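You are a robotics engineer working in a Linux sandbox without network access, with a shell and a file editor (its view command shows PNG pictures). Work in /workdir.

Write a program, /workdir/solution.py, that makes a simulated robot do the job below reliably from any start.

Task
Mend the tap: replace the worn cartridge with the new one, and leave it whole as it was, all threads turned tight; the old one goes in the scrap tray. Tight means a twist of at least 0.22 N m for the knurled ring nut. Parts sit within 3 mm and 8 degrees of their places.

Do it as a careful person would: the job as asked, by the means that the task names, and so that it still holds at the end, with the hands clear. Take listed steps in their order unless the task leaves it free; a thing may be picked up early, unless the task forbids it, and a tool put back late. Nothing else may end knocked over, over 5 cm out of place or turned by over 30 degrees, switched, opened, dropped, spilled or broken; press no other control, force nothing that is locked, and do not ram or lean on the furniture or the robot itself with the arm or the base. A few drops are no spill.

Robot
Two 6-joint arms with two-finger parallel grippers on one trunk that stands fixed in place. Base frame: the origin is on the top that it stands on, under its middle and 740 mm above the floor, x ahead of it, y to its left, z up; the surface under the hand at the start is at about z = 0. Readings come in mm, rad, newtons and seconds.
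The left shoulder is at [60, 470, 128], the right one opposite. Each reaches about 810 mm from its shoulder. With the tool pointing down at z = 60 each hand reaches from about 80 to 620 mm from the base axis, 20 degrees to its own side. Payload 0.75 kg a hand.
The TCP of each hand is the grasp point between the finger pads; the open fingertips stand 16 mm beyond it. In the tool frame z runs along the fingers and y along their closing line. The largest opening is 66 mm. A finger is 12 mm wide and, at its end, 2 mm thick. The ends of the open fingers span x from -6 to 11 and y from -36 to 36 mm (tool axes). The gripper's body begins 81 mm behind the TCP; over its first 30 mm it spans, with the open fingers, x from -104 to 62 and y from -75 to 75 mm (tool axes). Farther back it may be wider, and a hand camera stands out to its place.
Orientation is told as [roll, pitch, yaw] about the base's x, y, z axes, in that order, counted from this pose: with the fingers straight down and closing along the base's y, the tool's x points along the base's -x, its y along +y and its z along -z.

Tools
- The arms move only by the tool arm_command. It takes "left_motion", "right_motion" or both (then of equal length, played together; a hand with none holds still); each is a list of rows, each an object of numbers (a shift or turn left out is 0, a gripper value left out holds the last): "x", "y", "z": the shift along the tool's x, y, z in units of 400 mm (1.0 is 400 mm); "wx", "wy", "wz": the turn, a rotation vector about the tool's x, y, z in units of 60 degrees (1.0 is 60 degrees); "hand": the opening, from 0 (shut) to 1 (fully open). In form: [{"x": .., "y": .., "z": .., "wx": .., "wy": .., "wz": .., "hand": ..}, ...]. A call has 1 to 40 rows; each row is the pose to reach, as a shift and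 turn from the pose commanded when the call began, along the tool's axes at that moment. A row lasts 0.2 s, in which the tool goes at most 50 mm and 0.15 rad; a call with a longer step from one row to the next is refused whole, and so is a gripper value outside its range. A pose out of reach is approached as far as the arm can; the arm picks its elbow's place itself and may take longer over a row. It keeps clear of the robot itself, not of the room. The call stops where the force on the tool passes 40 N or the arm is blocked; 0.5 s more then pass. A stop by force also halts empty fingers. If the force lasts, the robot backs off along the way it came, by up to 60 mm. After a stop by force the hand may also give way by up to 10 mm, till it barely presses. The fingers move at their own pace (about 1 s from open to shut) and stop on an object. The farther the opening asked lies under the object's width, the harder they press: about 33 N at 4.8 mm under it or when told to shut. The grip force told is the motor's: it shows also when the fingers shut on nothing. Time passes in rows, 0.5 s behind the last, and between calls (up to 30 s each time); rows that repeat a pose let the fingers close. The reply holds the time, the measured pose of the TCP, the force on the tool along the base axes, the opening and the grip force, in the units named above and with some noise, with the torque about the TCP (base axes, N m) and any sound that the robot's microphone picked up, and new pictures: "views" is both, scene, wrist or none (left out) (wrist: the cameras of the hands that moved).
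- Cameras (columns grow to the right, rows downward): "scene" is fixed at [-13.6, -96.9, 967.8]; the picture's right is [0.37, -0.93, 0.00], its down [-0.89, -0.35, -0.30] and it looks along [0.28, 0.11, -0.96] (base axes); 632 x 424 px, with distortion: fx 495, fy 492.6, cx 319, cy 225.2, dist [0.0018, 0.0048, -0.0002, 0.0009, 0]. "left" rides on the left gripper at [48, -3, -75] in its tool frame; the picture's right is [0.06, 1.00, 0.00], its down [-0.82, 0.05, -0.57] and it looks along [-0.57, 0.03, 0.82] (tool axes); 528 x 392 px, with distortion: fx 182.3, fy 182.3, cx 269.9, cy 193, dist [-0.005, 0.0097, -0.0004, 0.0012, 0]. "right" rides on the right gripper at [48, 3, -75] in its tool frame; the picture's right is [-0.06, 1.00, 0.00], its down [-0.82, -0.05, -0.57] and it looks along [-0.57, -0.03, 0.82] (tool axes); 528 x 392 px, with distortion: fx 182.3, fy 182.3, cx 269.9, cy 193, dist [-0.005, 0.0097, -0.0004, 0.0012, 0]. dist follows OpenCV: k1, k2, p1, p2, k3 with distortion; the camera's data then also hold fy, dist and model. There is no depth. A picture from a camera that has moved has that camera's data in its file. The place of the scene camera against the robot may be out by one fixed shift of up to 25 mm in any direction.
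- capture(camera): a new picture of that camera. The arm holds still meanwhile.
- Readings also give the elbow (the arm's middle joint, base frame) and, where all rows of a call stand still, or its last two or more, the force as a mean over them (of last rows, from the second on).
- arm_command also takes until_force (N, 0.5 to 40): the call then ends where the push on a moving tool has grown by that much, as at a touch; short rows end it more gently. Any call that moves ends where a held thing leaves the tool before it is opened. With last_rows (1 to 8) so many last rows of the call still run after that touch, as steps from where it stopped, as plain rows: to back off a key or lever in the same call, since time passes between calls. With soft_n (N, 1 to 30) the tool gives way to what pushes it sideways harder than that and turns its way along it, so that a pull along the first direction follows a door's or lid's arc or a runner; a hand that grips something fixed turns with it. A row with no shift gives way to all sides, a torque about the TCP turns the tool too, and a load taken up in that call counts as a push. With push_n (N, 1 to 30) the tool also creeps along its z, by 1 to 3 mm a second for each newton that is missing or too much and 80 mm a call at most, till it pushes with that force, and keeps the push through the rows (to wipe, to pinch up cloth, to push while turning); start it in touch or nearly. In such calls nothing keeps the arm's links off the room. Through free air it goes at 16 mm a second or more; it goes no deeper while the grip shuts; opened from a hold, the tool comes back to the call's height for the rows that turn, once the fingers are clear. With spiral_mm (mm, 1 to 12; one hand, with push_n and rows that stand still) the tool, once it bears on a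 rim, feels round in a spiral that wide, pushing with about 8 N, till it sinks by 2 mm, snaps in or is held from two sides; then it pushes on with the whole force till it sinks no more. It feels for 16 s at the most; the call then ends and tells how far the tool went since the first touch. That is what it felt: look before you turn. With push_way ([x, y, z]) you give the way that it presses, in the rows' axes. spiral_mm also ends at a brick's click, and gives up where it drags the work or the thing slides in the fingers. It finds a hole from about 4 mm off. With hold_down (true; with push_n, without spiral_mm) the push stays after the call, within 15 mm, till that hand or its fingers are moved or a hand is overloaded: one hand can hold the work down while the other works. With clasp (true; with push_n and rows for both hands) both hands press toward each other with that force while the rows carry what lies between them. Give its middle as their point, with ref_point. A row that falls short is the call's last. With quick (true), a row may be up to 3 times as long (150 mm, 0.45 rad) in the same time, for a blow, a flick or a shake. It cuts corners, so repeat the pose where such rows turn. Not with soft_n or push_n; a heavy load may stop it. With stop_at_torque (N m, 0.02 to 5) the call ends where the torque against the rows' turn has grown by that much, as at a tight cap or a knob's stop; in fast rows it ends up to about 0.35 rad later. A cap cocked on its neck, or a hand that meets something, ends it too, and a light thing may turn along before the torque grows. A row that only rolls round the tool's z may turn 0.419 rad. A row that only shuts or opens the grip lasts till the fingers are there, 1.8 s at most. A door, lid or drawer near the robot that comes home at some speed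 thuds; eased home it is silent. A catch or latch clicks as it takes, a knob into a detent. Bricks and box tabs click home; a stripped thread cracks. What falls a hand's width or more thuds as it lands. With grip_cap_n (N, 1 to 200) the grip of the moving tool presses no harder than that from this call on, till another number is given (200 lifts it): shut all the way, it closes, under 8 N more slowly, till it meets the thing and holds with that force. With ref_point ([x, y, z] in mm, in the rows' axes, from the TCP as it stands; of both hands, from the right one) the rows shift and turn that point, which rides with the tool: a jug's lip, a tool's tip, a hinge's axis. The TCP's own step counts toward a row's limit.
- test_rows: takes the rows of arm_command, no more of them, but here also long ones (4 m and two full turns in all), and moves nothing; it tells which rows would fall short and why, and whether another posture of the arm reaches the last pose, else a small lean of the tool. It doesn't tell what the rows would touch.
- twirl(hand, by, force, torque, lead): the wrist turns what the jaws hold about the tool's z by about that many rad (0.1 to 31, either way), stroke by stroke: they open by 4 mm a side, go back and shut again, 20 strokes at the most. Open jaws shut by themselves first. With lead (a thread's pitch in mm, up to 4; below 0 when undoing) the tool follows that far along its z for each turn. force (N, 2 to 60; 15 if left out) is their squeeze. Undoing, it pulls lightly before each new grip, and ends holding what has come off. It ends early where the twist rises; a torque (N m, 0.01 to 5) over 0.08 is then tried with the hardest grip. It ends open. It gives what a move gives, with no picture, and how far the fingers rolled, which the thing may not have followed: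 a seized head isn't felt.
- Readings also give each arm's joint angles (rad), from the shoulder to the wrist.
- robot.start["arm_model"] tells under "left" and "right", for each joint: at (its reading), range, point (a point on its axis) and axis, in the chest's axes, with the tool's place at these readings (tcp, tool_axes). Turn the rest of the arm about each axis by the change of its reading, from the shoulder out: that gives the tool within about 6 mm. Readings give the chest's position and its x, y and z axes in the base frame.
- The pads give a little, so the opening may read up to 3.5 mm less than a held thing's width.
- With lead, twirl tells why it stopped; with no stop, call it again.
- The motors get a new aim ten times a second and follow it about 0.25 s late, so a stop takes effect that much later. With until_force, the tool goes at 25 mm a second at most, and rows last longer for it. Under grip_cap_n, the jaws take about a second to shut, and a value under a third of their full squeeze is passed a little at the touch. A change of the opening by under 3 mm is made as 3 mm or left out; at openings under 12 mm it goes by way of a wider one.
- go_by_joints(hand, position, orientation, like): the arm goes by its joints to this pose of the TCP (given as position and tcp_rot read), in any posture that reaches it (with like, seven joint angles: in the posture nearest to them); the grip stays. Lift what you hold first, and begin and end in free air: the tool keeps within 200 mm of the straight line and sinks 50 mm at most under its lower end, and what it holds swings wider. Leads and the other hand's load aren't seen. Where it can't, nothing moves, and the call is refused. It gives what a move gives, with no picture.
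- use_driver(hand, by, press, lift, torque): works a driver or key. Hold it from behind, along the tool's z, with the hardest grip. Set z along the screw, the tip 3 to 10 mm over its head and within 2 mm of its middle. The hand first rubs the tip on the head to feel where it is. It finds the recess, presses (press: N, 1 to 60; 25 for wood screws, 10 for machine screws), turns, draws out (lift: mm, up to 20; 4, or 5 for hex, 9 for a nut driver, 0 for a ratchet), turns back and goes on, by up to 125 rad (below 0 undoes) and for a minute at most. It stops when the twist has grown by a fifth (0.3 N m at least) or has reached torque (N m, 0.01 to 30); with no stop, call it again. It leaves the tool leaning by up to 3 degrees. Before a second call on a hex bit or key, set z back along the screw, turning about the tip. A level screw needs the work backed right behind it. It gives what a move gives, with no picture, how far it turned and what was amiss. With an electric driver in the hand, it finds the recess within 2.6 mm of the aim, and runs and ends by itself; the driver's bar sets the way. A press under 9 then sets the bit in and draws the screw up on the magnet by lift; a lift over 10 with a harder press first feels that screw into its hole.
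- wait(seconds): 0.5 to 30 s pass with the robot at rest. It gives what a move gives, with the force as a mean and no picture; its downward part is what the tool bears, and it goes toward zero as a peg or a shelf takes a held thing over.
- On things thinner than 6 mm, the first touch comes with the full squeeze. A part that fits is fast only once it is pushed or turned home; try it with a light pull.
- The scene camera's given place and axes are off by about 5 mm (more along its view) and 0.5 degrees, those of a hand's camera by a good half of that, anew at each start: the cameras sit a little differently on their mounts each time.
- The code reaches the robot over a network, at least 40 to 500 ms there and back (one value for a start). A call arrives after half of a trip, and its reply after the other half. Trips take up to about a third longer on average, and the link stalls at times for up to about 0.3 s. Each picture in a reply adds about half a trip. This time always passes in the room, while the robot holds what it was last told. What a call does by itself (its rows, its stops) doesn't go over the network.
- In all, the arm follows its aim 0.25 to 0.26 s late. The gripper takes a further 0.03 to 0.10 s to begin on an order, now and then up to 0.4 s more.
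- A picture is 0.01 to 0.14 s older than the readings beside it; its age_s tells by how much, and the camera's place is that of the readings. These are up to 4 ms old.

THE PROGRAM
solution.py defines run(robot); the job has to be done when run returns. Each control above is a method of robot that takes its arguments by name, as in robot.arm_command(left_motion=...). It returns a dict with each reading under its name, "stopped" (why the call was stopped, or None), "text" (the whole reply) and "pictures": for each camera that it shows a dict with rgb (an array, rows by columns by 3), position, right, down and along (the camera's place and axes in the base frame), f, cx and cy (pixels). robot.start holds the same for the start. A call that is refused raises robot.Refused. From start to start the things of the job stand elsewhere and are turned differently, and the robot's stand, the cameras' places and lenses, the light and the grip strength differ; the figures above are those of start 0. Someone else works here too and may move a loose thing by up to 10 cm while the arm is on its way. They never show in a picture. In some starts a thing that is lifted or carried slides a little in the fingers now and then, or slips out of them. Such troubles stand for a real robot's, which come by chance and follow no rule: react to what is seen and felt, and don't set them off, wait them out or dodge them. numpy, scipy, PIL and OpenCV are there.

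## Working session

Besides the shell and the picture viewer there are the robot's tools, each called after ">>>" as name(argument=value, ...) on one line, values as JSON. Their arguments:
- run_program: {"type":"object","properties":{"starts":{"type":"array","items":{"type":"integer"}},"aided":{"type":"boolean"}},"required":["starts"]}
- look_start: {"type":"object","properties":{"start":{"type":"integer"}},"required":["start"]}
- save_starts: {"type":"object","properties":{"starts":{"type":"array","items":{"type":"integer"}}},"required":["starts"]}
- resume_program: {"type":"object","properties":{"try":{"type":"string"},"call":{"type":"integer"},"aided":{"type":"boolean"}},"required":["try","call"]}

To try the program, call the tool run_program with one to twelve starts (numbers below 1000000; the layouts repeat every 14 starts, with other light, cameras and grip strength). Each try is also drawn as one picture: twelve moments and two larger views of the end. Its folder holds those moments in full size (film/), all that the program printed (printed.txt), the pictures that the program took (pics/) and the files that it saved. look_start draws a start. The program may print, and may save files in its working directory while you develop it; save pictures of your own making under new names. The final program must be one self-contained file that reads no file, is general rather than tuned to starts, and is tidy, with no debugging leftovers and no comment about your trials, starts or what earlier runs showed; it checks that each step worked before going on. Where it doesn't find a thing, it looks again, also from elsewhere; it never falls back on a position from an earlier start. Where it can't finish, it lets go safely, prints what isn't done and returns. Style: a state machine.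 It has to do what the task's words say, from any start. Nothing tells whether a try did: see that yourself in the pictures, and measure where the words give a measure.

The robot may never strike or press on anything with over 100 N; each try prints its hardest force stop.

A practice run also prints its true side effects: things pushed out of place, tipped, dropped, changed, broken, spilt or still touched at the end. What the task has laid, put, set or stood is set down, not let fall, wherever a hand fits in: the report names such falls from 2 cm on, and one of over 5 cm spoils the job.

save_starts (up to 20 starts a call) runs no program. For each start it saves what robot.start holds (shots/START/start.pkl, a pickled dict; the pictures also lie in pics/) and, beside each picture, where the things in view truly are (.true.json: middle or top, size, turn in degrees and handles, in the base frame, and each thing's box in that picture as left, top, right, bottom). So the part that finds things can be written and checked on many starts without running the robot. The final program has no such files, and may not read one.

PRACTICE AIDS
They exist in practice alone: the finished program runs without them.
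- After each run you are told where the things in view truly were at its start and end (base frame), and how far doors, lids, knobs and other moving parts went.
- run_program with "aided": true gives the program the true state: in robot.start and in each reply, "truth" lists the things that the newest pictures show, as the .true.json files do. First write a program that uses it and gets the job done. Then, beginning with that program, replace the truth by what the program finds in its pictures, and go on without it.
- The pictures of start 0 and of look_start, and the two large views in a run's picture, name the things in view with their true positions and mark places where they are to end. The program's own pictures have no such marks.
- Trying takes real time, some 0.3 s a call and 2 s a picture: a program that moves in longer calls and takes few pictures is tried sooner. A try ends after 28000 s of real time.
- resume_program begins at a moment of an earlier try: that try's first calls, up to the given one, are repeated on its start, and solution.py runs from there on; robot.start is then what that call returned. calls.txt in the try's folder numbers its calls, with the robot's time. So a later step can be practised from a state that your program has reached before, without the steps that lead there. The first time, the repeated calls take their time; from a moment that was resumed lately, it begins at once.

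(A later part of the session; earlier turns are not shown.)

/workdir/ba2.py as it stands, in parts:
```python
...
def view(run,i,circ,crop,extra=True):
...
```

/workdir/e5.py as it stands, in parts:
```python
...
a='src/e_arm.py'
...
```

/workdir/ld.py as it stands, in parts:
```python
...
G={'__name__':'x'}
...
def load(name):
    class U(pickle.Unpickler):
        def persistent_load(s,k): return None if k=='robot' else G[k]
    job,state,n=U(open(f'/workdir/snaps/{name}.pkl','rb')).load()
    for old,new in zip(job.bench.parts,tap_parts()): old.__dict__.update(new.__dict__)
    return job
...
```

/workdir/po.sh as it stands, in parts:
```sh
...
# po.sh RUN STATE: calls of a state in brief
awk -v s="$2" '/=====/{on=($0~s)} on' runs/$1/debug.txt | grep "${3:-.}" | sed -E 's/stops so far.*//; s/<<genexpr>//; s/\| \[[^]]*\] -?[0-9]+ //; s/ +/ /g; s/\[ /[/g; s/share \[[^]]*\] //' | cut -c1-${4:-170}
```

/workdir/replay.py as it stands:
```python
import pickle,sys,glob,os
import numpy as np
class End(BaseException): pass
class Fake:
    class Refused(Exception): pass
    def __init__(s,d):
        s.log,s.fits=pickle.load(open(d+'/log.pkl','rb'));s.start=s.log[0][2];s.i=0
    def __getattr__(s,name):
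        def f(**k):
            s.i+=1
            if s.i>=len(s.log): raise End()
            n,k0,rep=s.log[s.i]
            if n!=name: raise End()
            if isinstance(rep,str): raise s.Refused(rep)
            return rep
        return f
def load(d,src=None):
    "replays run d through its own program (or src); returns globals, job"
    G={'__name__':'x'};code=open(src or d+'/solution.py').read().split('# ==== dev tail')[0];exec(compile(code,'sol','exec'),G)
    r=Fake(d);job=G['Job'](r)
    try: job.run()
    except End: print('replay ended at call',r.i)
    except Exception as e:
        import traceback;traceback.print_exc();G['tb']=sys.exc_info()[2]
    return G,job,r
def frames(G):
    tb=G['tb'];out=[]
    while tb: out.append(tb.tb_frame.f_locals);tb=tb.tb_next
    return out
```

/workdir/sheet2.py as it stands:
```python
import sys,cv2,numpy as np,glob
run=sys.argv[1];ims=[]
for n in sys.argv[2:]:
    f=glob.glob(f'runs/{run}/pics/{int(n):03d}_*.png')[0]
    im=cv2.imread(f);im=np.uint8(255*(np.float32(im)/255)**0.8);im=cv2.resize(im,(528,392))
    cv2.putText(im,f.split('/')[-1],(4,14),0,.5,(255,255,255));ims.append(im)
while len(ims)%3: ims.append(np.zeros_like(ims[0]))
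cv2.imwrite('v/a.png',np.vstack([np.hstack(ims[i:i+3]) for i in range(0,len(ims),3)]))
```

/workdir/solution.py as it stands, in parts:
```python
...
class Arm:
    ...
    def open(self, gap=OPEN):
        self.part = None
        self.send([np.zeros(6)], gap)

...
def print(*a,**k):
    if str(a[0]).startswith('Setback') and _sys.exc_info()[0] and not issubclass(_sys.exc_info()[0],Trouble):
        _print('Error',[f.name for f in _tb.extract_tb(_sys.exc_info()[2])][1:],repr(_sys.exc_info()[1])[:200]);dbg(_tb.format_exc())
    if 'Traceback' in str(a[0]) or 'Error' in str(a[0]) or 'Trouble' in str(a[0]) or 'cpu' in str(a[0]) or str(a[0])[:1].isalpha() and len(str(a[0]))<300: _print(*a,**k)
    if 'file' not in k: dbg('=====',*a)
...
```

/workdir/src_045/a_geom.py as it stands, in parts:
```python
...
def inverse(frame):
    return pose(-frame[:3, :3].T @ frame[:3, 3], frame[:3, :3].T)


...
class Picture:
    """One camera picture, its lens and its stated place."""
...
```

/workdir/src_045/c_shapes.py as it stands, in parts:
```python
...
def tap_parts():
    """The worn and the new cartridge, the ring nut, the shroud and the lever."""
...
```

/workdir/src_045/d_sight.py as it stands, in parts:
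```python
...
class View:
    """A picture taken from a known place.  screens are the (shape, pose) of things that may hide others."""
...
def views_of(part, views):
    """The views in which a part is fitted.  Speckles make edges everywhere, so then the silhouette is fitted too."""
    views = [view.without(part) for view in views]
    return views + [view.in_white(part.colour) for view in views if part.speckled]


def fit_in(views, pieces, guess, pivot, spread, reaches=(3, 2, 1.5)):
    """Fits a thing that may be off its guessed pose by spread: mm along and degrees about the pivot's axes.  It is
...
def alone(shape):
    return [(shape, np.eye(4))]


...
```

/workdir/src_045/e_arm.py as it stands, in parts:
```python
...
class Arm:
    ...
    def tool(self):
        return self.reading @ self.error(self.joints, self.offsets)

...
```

```bash
cd /workdir && python3 sheet2.py 046_start139 204 206 208 211 214 216 219 223; sed -n 1,184p src/a_geom.py | grep -n "def \|^[A-Z_]* =\|^[A-Z, _]* =" ; grep -n -A8 "def level_with\|def apart" src/a_geom.py
```

```text
19:DEG = np.pi / 180
20:UP = np.array([0.0, 0.0, 1.0])
21:FINGERS_DOWN = np.diag([-1.0, 1.0, -1.0])
22:FIRM_PUSH = 30      # N, for the push fits
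23:PITCH = 1.5         # of the ring nut's thread
24:TWIST = 0.42        # N m, read at the wrist: what makes the nut tight, the joint's friction and a margin
25:LEAST_TWIST = 0.34  # N m, enough where the fingers slide before that
30:def turn(vector):
34:def turn_of(matrix):
38:def pose(position=(0, 0, 0), rotation=None):
46:def nudge(x):
51:def gap_between(start, goal):
56:def apart(one, other):
61:def moved(start, x):
66:def carry(frame, points):
70:def inverse(frame):
74:def norm(v):
78:def wrap(angle):
82:def heading(v):
86:def along(angle):
90:def upright(position, yaw=0.0):
94:def level_with(frame, onto):
99:def hand_down(position, yaw):
104:def yaw_of_hand(tool):
108:def lean_of(frame):
114:def tones_of(rgb):
123:def likeness(tones, colour):
130:TABLE = (-0.05, -0.2, -1.1), (0.3, 0.3, 0.9)
131:SLATE = (-0.3, -0.3, -1.5), (-0.15, 0.2, 0.4)
132:CHROME = (-0.4, -0.3, -2.0), (-0.15, 0.4, 1.5)
133:BRASS = (-0.1, 0.5, -1.8), (0.5, 2.2, 1.2)
134:GLARE = (-0.2, -0.1, 0.4), (0.05, 0.6, 1.5)
135:BROWN = (-0.3, 0.12, -2.0), (-0.12, 0.7, 0.9)
136:BLUE = (-0.6, -2.5, -2.2), (0.1, -0.7, 0.5)
137:PAPER = (-0.45, -0.3, -0.1), (-0.1, 0.5, 1.5)
138:RED = (-1.5, 0.9, -2.2), (-0.5, 2.8, 0.5)
144:    def __init__(self, data):
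155:    def trace(self, image):
162:    def project(self, points):
173:    def holds(self, pixels, margin=2):
178:def sample(image, pixels):
56:def apart(one, other):
57-    """How far two poses are from each other, a turn of one degree counting as one mm."""
58-    return norm(gap_between(one, other) / np.repeat([1, DEG], 3))
59-
60-
61-def moved(start, x):
62-    """The pose after a shift and a turn about its own origin, along the outer axes."""
63-    return pose(start[:3, 3] + x[:3], turn(x[3:]) @ start[:3, :3])
64-
--
94:def level_with(frame, onto):
95-    """A pose at the origin of onto and with its z, turned as little as can be from that of frame."""
96-    return pose(onto[:3, 3], turn(np.cross(frame[:3, 2], onto[:3, 2])) @ frame[:3, :3])
97-
98-
99-def hand_down(position, yaw):
100-    """A tool pose with the fingers straight down and the camera looking towards yaw."""
101-    return pose(position, turn(yaw * UP) @ FINGERS_DOWN)
102-
```

View /workdir/v/a.png

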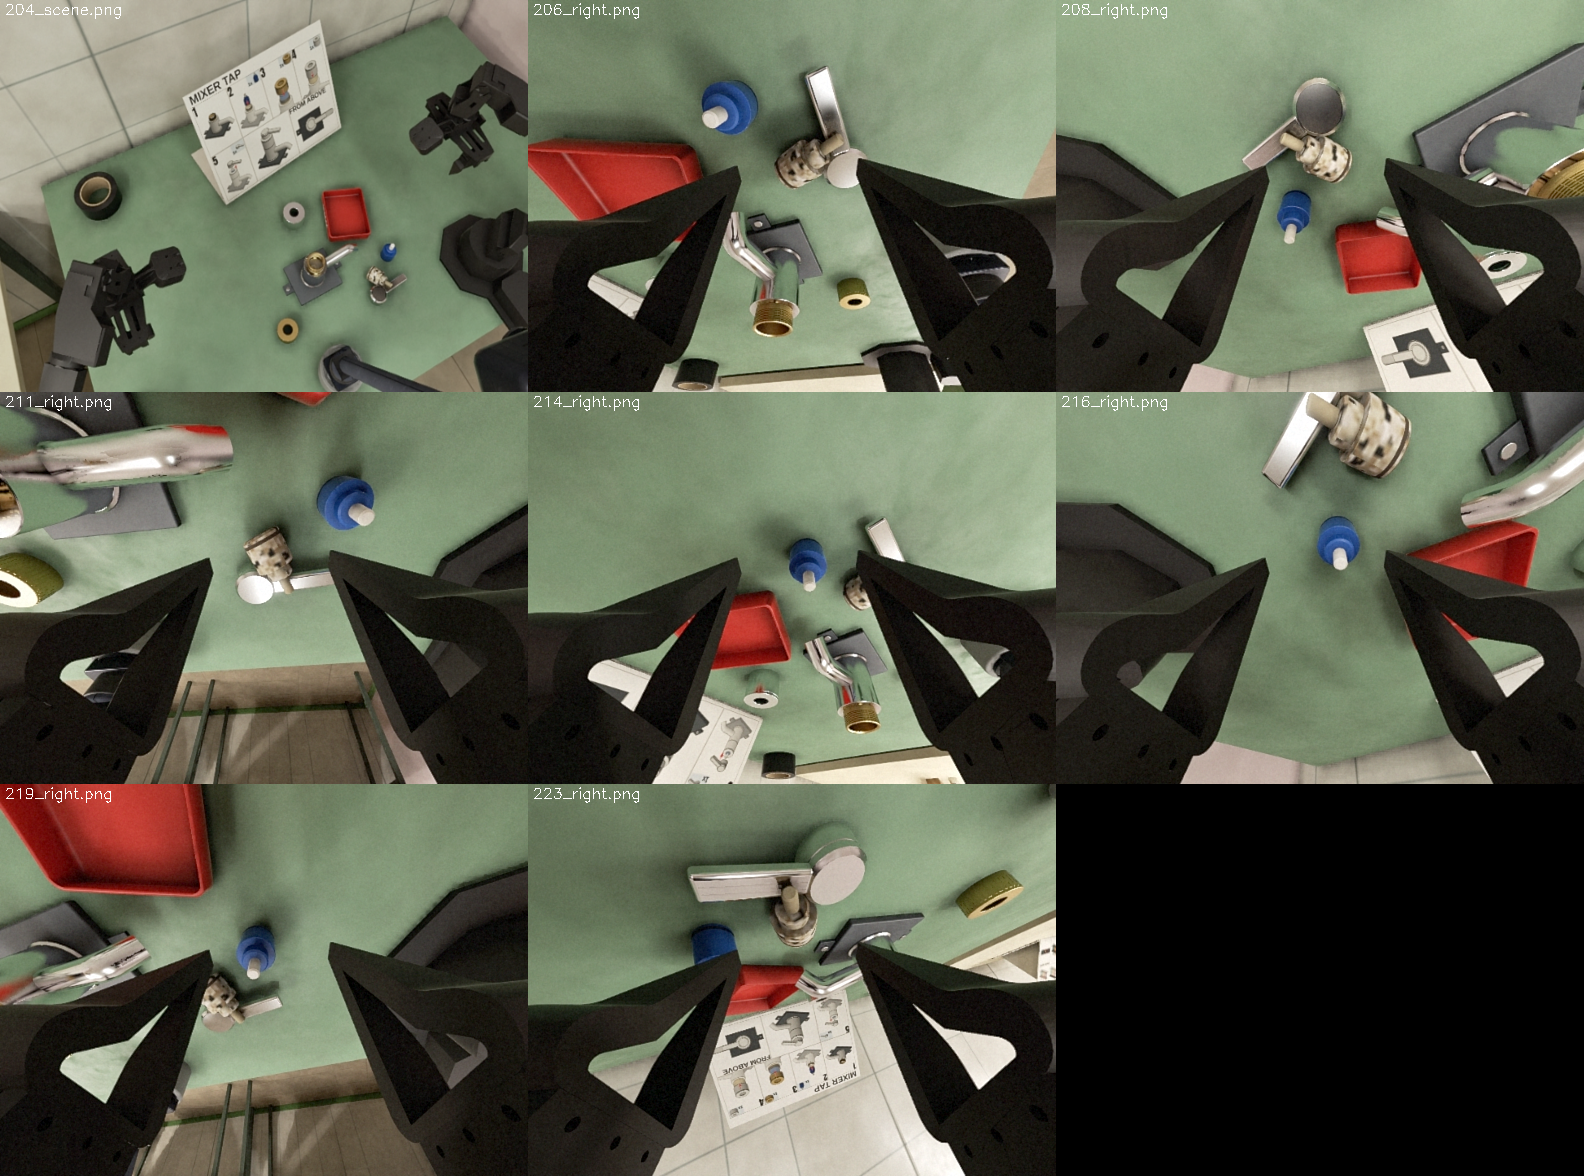

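```bash
cd /workdir && cat > harv2.py <<'E'
"harv2.py RUN..: replays runs, keeps find_held / find_again calls with the truth -> data/h_RUN.pkl"
import sys,os,pickle,io,contextlib
from replay import *
for run in sys.argv[1:]:
    d='/workdir/runs/'+run;code=open(d+'/solution.py').read();G={'__name__':'x'}
    os.chdir('/tmp');exec(compile(code,'sol','exec'),G);r=Fake(d);out=[]
    def wrap(name):
        old=G[name]
        def f(view,part,guess,*a,**k):
            res=old(view,part,guess,*a,**k);job=G['_JOB'][0]
            key=lambda s: getattr(s,'name',None) or next(k for k,v in G.items() if v is s)
            pic=job.link.readings['pictures'][view.arm.side]
            t=G['_true']([part.name])
            out.append(dict(fn=name,call=G['_N'][0],run=run,pic=pic,place=view.place,tool=view.tool,gap=view.gap,width=view.arm.width,screens=[(key(s),f) for s,f in view.screens],
                part=part.name,guess=guess,pose=res.pose,score=res.score,truth=t and (t[1],t[2]),tap=job.bench.tap))
            return res
        G[name]=f
    for n in('find_again','find_held'): wrap(n)
    G['open']=lambda *a,**k: open(*a,**k) if 'snaps' in a[0] else io.BytesIO()
    with contextlib.redirect_stdout(io.StringIO()):
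        try: G['run'](r)
        except End: pass
    pickle.dump(out,open(f'/workdir/data/h_{run}.pkl','wb'));print(run,len(out),r.i,len(r.log),flush=True)
E
(python3 harv2.py 047_start140 047_start107 047_start123 047_start126 047_start128 047_start133 047_start138 047_start141 > /tmp/h1.txt 2>&1 &) ; timeout 570 python3 harv2.py 047_start121 047_start134 047_start135 047_start139; cat /tmp/h1.txt
```

```text
047_start121 28 389 390
047_start134 32 410 411
047_start135 35 551 552
047_start139 23 392 393
047_start140 38 391 392
047_start107 35 406 407
047_start123 20 300 301
047_start126 23 308 309
047_start128 23 346 347
047_start133 20 344 345
047_start138 23 309 310
047_start141 23 319 320
```

```bash
cd /workdir && grep -h "find_held" runs/04[0-7]_*/debug.txt runs/03[3-9]_*/debug.txt | grep TRUE | wc -l; for r in runs/047_*; do grep -H "find_held" $r/debug.txt | grep -v "axis \[ *-\?[0-9]\. *-\?[0-9]\. *-100" | sed -E 's/runs\/047_start//; s/\/debug.txt//; s/ +/ /g; s/share \[[^]]*\] //; s/rise 0 //; s/find_held //'; done
```

```text
328
107: ['worn cartridge'] [0.4 0.2 5.5] axis [ -0. -0. 100.] 1v yaw 1.7 55 score 0.59 ('TRUE', [112.0, -55.0, 73.0], 2)
107: ['new cartridge'] [-1.5 0.2 25.4] axis [ 15. 0. -99.] 1v yaw -133.2 102 score 0.8 ('TRUE', [189.0, -81.0, 42.0], 1)
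107: ['new cartridge'] [-1.3 0.1 25.5] axis [ 14. 0. -99.] 1v yaw -132.9 102 score 0.76 ('TRUE', [189.0, -80.0, 62.0], 1)
107: ['new cartridge'] [-1.4 0.2 25.7] axis [ 14. 0. -99.] 1v yaw -133.8 101 score 0.84 ('TRUE', [131.0, -66.0, 64.0], 0)
107: ['ring nut'] [ 1.3 0.2 20.7] axis [ -10. -1. -100.] 1v yaw 65.5 76 score 0.72 ('TRUE', [216.0, 50.0, 169.0], 4)
107: ['ring nut'] [ 1.2 0.2 20.8] axis [ -10. -0. -100.] 1v yaw 64.6 76 score 0.84 ('TRUE', [38.0, 172.0, 47.0], 1)
121: ['worn cartridge'] [ 15.2 0.9 -11.4] axis [-75. -5. 66.] 1v yaw -78.7 54 score 0.46 ('TRUE', [91.0, -20.0, 33.0], 90)
121: ['worn cartridge'] [ 15.8 1. -12.2] axis [-75. -6. 66.] 1v yaw -77.9 54 score 0.44 ('TRUE', [90.0, -171.0, 40.0], 117)
121: ['worn cartridge'] [18.9 -0.3 6.7] axis [-100. -0. 8.] 1v yaw 90.1 87 score 0.48 ('TRUE', [101.0, -169.0, 37.0], 90)
121: ['worn cartridge'] [19.3 -0.2 5.9] axis [-100. -0. 8.] 1v yaw 90.1 86 score 0.54 ('TRUE', [217.0, -290.0, 61.0], 85)
134: ['lever'] [ 0.3 11.5 12.6] axis [ -0. -100. -7.] 1v yaw -179.6 85 score 0.7 ('TRUE', [352.0, 256.0, 37.0], 90)
134: ['lever'] [ 1. 11.6 12.4] axis [ 3. -100. -6.] 1v yaw -178.0 105 score 0.11 ('TRUE', [305.0, 206.0, 47.0], 34)
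135: ['new cartridge'] [-4.7 0.1 21.5] axis [ 30. -0. -95.] 1v yaw -134.1 107 score 0.72 ('TRUE', [192.0, -78.0, 31.0], 1)
135: ['new cartridge'] [-3.1 0.3 23. ] axis [ 23. -1. -97.] 1v yaw -135.8 100 score 0.85 ('TRUE', [188.0, -78.0, 44.0], 3)
135: ['new cartridge'] [-3.4 0.1 23.5] axis [ 23. -0. -97.] 1v yaw -135.1 102 score 0.77 ('TRUE', [129.0, -66.0, 63.0], 1)
140: ['worn cartridge'] [2.3 0.5 6.1] axis [-12. -2. 99.] 1v yaw -148.1 57 score 0.54 ('TRUE', [125.0, -65.0, 50.0], 0)
140: ['worn cartridge'] [1.7 0.6 7.9] axis [ -7. -3. 100.] 1v yaw -148.5 58 score 0.73 ('TRUE', [214.0, -258.0, 104.0], 6)
140: ['worn cartridge'] [ 3.7 0.3 -11.7] axis [ -8. -2. 100.] 1v yaw -110.6 39 score 0.55 ('TRUE', [210.0, -258.0, 58.0], 1)
140: ['worn cartridge'] [ 2.3 -0.1 -7.4] axis [ -1. -1. 100.] 1v yaw -111.2 43 score 0.61 ('TRUE', [212.0, -261.0, 98.0], 4)
140: ['worn cartridge'] [0.7 0.2 3.9] axis [-17. -3. 98.] 1v yaw -71.1 58 score 0.67 ('TRUE', [210.0, -260.0, 54.0], 0)
140: ['worn cartridge'] [1.1 0.1 3. ] axis [-14. -4. 99.] 1v yaw -69.1 56 score 0.61 ('TRUE', [210.0, -259.0, 105.0], 4)
140: ['worn cartridge'] [5.1 0.2 4.8] axis [-13. -2. 99.] 1v yaw -79.6 62 score 0.5 ('TRUE', [217.0, -261.0, 57.0], 1)
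140: ['worn cartridge'] [ 2.1 -0.1 14.5] axis [-10. -1. 99.] 1v yaw -78.9 66 score 0.73 ('TRUE', [215.0, -258.0, 95.0], 1)
```

```bash
cd /workdir && cat > th.py <<'E'
"th.py [worn]: find_held on the harvested views; the guess is the harvested one, set right where it was upside down"
from ld import *
import sys,time
parts={p.name:p for p in tap_parts()}
def items(fn='find_held'):
    for f in sorted(glob.glob('data/h_*.pkl')):
        for e in pickle.load(open(f,'rb')):
            if e['fn']!=fn: continue
            v=View(Picture(e['pic']),e['place'],e['tool'],e['gap']);v.screens=[(parts.get(n) or G[n],fr) for n,fr in e['screens']]
            yield e,v,parts[e['part']]
if __name__=='__main__':
  for e,v,p in items():
    if 'worn' not in p.name: continue
    g=e['guess'];views=views_of(p,[v]);spread=[3,0.7,3,0.7,5,5]
    f0=fit_in(views,alone(p),v.tool@g,v.tool,spread);r=inverse(v.tool)@f0.pose;o=inverse(v.tool)@e['pose']
    print(e['run'][9:],e['call'],'gap',e['gap'],'guess',g[:3,3],(g[:3,2]*100).round(),'| first',r[:3,3],(r[:3,2]*100).round(),round(f0.score,2),[round(fit_in([w],alone(p),f0.pose,v.tool,[.1]*6).score,2) for w in views],'| was',o[:3,3],(o[:3,2]*100).round(),round(e['score'],2),'true z in tool',round(v.tool[2,3]-e['truth'][0][2]+31,1),e['truth'][1])
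E
python3 th.py
```

```text
107 118 gap 33.7 guess [ 1.8  0.  36.1] [  -1.   -0. -100.] | first [ 0.1  0.1 36.8] [   3.   -0. -100.] 0.43 [np.float64(0.52), np.float64(0.4)] | was [0.4 0.2 5.5] [ -0.  -0. 100.] 0.59 true z in tool 37.0 2
107 144 gap 33.3 guess [ 1.9 -0.  35.1] [  -0.    0. -100.] | first [ 0.7 -0.2 38.1] [  -1.   -1. -100.] 0.45 [np.float64(0.32), np.float64(0.46)] | was [ 0.9 -0.3 38.3] [   3.    0. -100.] 0.58 true z in tool 38.9 0
107 147 gap 33.3 guess [ 0.9 -0.3 38.3] [   3.    0. -100.] | first [ 1.1 -0.3 37.9] [   3.   -0. -100.] 0.57 [np.float64(0.5), np.float64(0.69)] | was [ 1.9 -0.4 38.2] [   0.    0. -100.] 0.61 true z in tool 39.3 2
121 156 gap 33.4 guess [-14.3  -0.1   9.6] [100.   1. -10.] | first [-14.5  -1.   10.4] [100.   2. -10.] 0.36 [np.float64(0.38), np.float64(0.28)] | was [ 15.2   0.9 -11.4] [-75.  -5.  66.] 0.46 true z in tool 38.2 90
121 158 gap 33.4 guess [ 15.2   0.9 -11.4] [-75.  -5.  66.] | first [ 15.8   1.  -12.2] [-75.  -6.  66.] 0.44 [np.float64(0.64), np.float64(0.14)] | was [ 15.8   1.  -12.2] [-75.  -6.  66.] 0.44 true z in tool 45.8 117
121 181 gap 33.7 guess [19.1  0.   5.5] [-99.  -0.  10.] | first [18.9 -0.3  6.7] [-100.   -0.    8.] 0.48 [np.float64(0.38), np.float64(0.59)] | was [18.9 -0.3  6.7] [-100.   -0.    8.] 0.48 true z in tool 40.2 90
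121 184 gap 33.7 guess [18.9 -0.3  6.7] [-100.   -0.    8.] | first [19.3 -0.2  5.9] [-100.   -0.    8.] 0.54 [np.float64(0.51), np.float64(0.58)] | was [19.3 -0.2  5.9] [-100.   -0.    8.] 0.54 true z in tool 39.7 85
123 121 gap 33.4 guess [ 0.9  0.  35.8] [   0.   -0. -100.] | first [ 0.6 -0.  36.2] [   1.   -0. -100.] 0.53 [np.float64(0.5), np.float64(0.53)] | was [ 0.6 -0.  36.2] [   1.   -0. -100.] 0.53 true z in tool 36.1 2
126 120 gap 33.6 guess [ 0.9  0.  34.6] [   0.   -0. -100.] | first [ 0.4 -0.3 34.6] [   3.    0. -100.] 0.48 [np.float64(0.55), np.float64(0.36)] | was [-0.6 -0.9 33.9] [   6.    1. -100.] 0.52 true z in tool 33.9 2
126 135 gap 33.4 guess [ 1.5 -0.  36.6] [  -0.    0. -100.] | first [ 0.5  0.1 37.9] [   1.    0. -100.] 0.57 [np.float64(0.62), np.float64(0.5)] | was [ 0.5  0.1 37.9] [   1.    0. -100.] 0.57 true z in tool 38.6 0
126 137 gap 33.4 guess [ 0.5  0.1 37.9] [   1.    0. -100.] | first [ 0.2  0.1 38.4] [   1.    0. -100.] 0.6 [np.float64(0.62), np.float64(0.54)] | was [-0.9  0.3 37.7] [   5.   -0. -100.] 0.65 true z in tool 39.9 0
128 129 gap 33.5 guess [ 1.2  0.  35.7] [   0.   -0. -100.] | first [-0.4 -0.  35.2] [   4.    1. -100.] 0.5 [np.float64(0.59), np.float64(0.43)] | was [-1.5 -0.5 35.6] [   6.    2. -100.] 0.55 true z in tool 35.3 3
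128 146 gap 33.5 guess [ 2.7  0.1 37.2] [  -0.   -0. -100.] | first [ 2.3 -0.9 36.5] [   4.    1. -100.] 0.6 [np.float64(0.59), np.float64(0.31)] | was [ 2.3 -0.9 36.5] [   4.    1. -100.] 0.6 true z in tool 35.9 1
128 149 gap 33.5 guess [ 2.3 -0.9 36.5] [   4.    1. -100.] | first [ 3.3 -0.3 36.5] [   2.    0. -100.] 0.62 [np.float64(0.59), np.float64(0.52)] | was [ 3.3 -0.3 36.5] [   2.    0. -100.] 0.62 true z in tool 36.6 2
133 125 gap 33.3 guess [ 1.2  0.1 34.8] [   0.   -0. -100.] | first [ 1.9  0.1 35.2] [  -4.   -1. -100.] 0.57 [np.float64(0.39), np.float64(0.72)] | was [ 1.9  0.1 35.2] [  -4.   -1. -100.] 0.57 true z in tool 35.2 5
134 185 gap 33.5 guess [ 1.9 -0.  34.7] [   0.    0. -100.] | first [-0.5  0.1 35.3] [   4.    1. -100.] 0.53 [np.float64(0.5), np.float64(0.35)] | was [-0.5  0.1 35.3] [   4.    1. -100.] 0.53 true z in tool 35.3 1
134 205 gap 33.3 guess [-0.3  0.1 37.7] [   0.   -0. -100.] | first [-0.7  0.9 37.8] [   3.   -2. -100.] 0.53 [np.float64(0.53), np.float64(0.42)] | was [-1.6  0.7 37.6] [   5.   -2. -100.] 0.57 true z in tool 37.8 0
134 208 gap 33.3 guess [-1.6  0.7 37.6] [   5.   -2. -100.] | first [-0.6  0.1 38.4] [   2.   -1. -100.] 0.65 [np.float64(0.59), np.float64(0.7)] | was [-0.6  0.1 38.4] [   2.   -1. -100.] 0.65 true z in tool 38.7 3
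135 131 gap 33.7 guess [ 1.1 -0.1 34.3] [   0.    0. -100.] | first [ 1.2  0.4 33.7] [   3.    0. -100.] 0.54 [np.float64(0.56), np.float64(0.34)] | was [ 1.2  0.4 33.7] [   3.    0. -100.] 0.54 true z in tool 33.6 1
135 147 gap 33.3 guess [ 0.  -0.1 35.4] [  -0.    0. -100.] | first [-1.1 -0.5 37.6] [   2.    1. -100.] 0.46 [np.float64(0.46), np.float64(0.43)] | was [-0.8 -0.5 36.1] [   5.    1. -100.] 0.56 true z in tool 36.3 0
135 149 gap 33.3 guess [-0.8 -0.5 36.1] [   5.    1. -100.] | first [-0.4 -0.7 35.3] [   5.    1. -100.] 0.67 [np.float64(0.67), np.float64(0.52)] | was [-0.4 -0.7 35.3] [   5.    1. -100.] 0.67 true z in tool 37.3 2
138 116 gap 33.6 guess [ 1.3 -0.  35.5] [   0.    0. -100.] | first [ 0.4 -0.2 35.3] [   4.    1. -100.] 0.59 [np.float64(0.58), np.float64(0.63)] | was [ 0.4 -0.2 35.3] [   4.    1. -100.] 0.59 true z in tool 35.2 2
138 132 gap 33.6 guess [ 1.2 -0.  34.8] [   0.    0. -100.] | first [ 1.1 -0.3 36.5] [   1.    0. -100.] 0.5 [np.float64(0.61), np.float64(0.42)] | was [ 0.1 -0.5 35.8] [   4.    0. -100.] 0.58 true z in tool 36.6 0
138 135 gap 33.6 guess [ 0.1 -0.5 35.8] [   4.    0. -100.] | first [ 0.4 -0.2 35.9] [   3.    0. -100.] 0.65 [np.float64(0.59), np.float64(0.6)] | was [ 0.4 -0.2 35.9] [   3.    0. -100.] 0.65 true z in tool 36.8 3
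139 131 gap 33.5 guess [ 0.7  0.1 36. ] [   0.   -0. -100.] | first [ 0.8 -0.4 36.8] [  -3.   -0. -100.] 0.6 [np.float64(0.63), np.float64(0.47)] | was [ 0.8 -0.4 36.8] [  -3.   -0. -100.] 0.6 true z in tool 38.2 5
140 122 gap 33.6 guess [ 0.7  0.  35.5] [   0.   -0. -100.] | first [-0.2 -0.2 35. ] [   4.    1. -100.] 0.53 [np.float64(0.54), np.float64(0.51)] | was [-0.2 -0.2 35. ] [   4.    1. -100.] 0.53 true z in tool 35.3 2
140 140 gap 33.3 guess [ 1.5  0.  36.5] [   0.   -0. -100.] | first [-0.3 -0.1 39.6] [   2.   -0. -100.] 0.48 [np.float64(0.5), np.float64(0.46)] | was [2.3 0.5 6.1] [-12.  -2.  99.] 0.54 true z in tool 39.5 0
140 142 gap 33.3 guess [2.3 0.5 6.1] [-12.  -2.  99.] | first [2.2 0.5 6.4] [-11.  -2.  99.] 0.59 [np.float64(0.51), np.float64(0.63)] | was [1.7 0.6 7.9] [ -7.  -3. 100.] 0.73 true z in tool 41.8 6
140 162 gap 33.3 guess [  3.6  -0.  -10.3] [ -8.   0. 100.] | first [  3.2  -0.1 -10.6] [ -6.  -1. 100.] 0.49 [np.float64(0.44), np.float64(0.52)] | was [  3.7   0.3 -11.7] [ -8.  -2. 100.] 0.55 true z in tool 26.5 1
140 164 gap 33.3 guess [  3.7   0.3 -11.7] [ -8.  -2. 100.] | first [  3.7  -0.1 -11.6] [ -6.  -2. 100.] 0.48 [np.float64(0.46), np.float64(0.12)] | was [ 2.3 -0.1 -7.4] [ -1.  -1. 100.] 0.61 true z in tool 26.7 4
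140 186 gap 33.3 guess [ 3.4 -0.1 -8. ] [-12.   1.  99.] | first [ 3.9 -0.3 -8.5] [-15.  -1.  99.] 0.46 [np.float64(0.57), np.float64(0.33)] | was [0.7 0.2 3.9] [-17.  -3.  98.] 0.67 true z in tool 36.6 0
140 188 gap 33.3 guess [0.7 0.2 3.9] [-17.  -3.  98.] | first [1.1 0.1 3. ] [-14.  -4.  99.] 0.61 [np.float64(0.66), np.float64(0.24)] | was [1.1 0.1 3. ] [-14.  -4.  99.] 0.61 true z in tool 36.9 4
140 204 gap 33.1 guess [  3.7  -0.1 -10.7] [ -9.   1. 100.] | first [  4.6  -0.3 -11.6] [-13.   1.  99.] 0.29 [np.float64(0.33), np.float64(0.11)] | was [5.1 0.2 4.8] [-13.  -2.  99.] 0.5 true z in tool 47.9 1
140 206 gap 33.1 guess [5.1 0.2 4.8] [-13.  -2.  99.] | first [3.3 0.1 9.6] [ -9.  -2. 100.] 0.52 [np.float64(0.5), np.float64(0.31)] | was [ 2.1 -0.1 14.5] [-10.  -1.  99.] 0.73 true z in tool 47.9 1
141 116 gap 33.7 guess [ 0.8 -0.  35.2] [   0.    0. -100.] | first [ 0.4  0.4 36. ] [   2.   -0. -100.] 0.54 [np.float64(0.61), np.float64(0.3)] | was [ 0.4  0.4 36. ] [   2.   -0. -100.] 0.56 true z in tool 35.3 1
141 131 gap 33.7 guess [-0.5 -0.  34.3] [   0.    0. -100.] | first [-2.2 -0.1 38. ] [   3.   -0. -100.] 0.61 [np.float64(0.52), np.float64(0.7)] | was [-2.2 -0.1 38. ] [   3.   -0. -100.] 0.61 true z in tool 39.1 0
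141 133 gap 33.7 guess [-2.2 -0.1 38. ] [   3.   -0. -100.] | first [-2.5 -0.2 39.3] [   2.   -0. -100.] 0.71 [np.float64(0.62), np.float64(0.71)] | was [-2.5 -0.2 39.3] [   2.   -0. -100.] 0.71 true z in tool 40.0 2
```

```bash
cd /workdir && ls && cat build.sh && wc -l src/* && diff -r src src_045 && echo same
```

```text
__pycache__
an1.py
an2.py
an3.py
an4.py
ba0.py
ba1.pkl
ba1.py
ba2.py
ba3.py
ba4.py
build.sh
cal_all.pkl
ch.sh
chaos.py
data
dev.py
drop.py
e1.py
e10.py
e11.py
e12.py
e13.py
e14.py
e15.py
e16.py
e17.py
e2.py
e3.py
e4.py
e5.py
e6.py
e7.py
e8.py
e9.py
ed.py
ev.sh
fd.sh
fing.py
fs.sh
harv2.py
harvest.py
jid.py
jid2.py
jid3.py
ld.py
lib.py
lint.py
mk.sh
mont.py
old_g_job.py.txt
p.py
pic.py
pics
po.sh
redo.py
replay.py
runs
sheet2.py
shots
snap.py
snaps
solution.py
solution_045.py.txt
src
src_025
src_027
src_040
src_044
src_045
st.sh
start0
stop.py
t1.py
t10.py
t11.py
t12.py
t13.py
t14.py
t15.py
t16.py
t17.py
t18.py
t19.py
t2.py
t20.py
t21.py
t22.py
t23.py
t24.py
t25.py
t26.py
t27.py
t28.py
t29.py
t3.py
t30.py
t31.py
t32.py
t33.py
t34.py
t4.py
t5.py
t6.py
t7.py
t8.py
t9.py
tail.py
th.py
tl.sh
v
zoom.py
#!/bin/bash
# build.sh [final | SNAP [patch.py]]
cd /workdir
if [ "$1" = final ]; then cat src/*.py > solution.py; else cat src/*.py tail.py > solution.py; fi
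if [ -n "$1" -a "$1" != final ]; then echo "_SNAP='$1'" >> solution.py; fi
if [ -n "$2" ]; then cat $2 >> solution.py; fi
python3 -m py_compile solution.py
   184 src/a_geom.py
   220 src/b_edges.py
   151 src/c_shapes.py
   332 src/d_sight.py
   309 src/e_arm.py
   354 src/f_bench.py
   680 src/g_job.py
  2230 total
same
```

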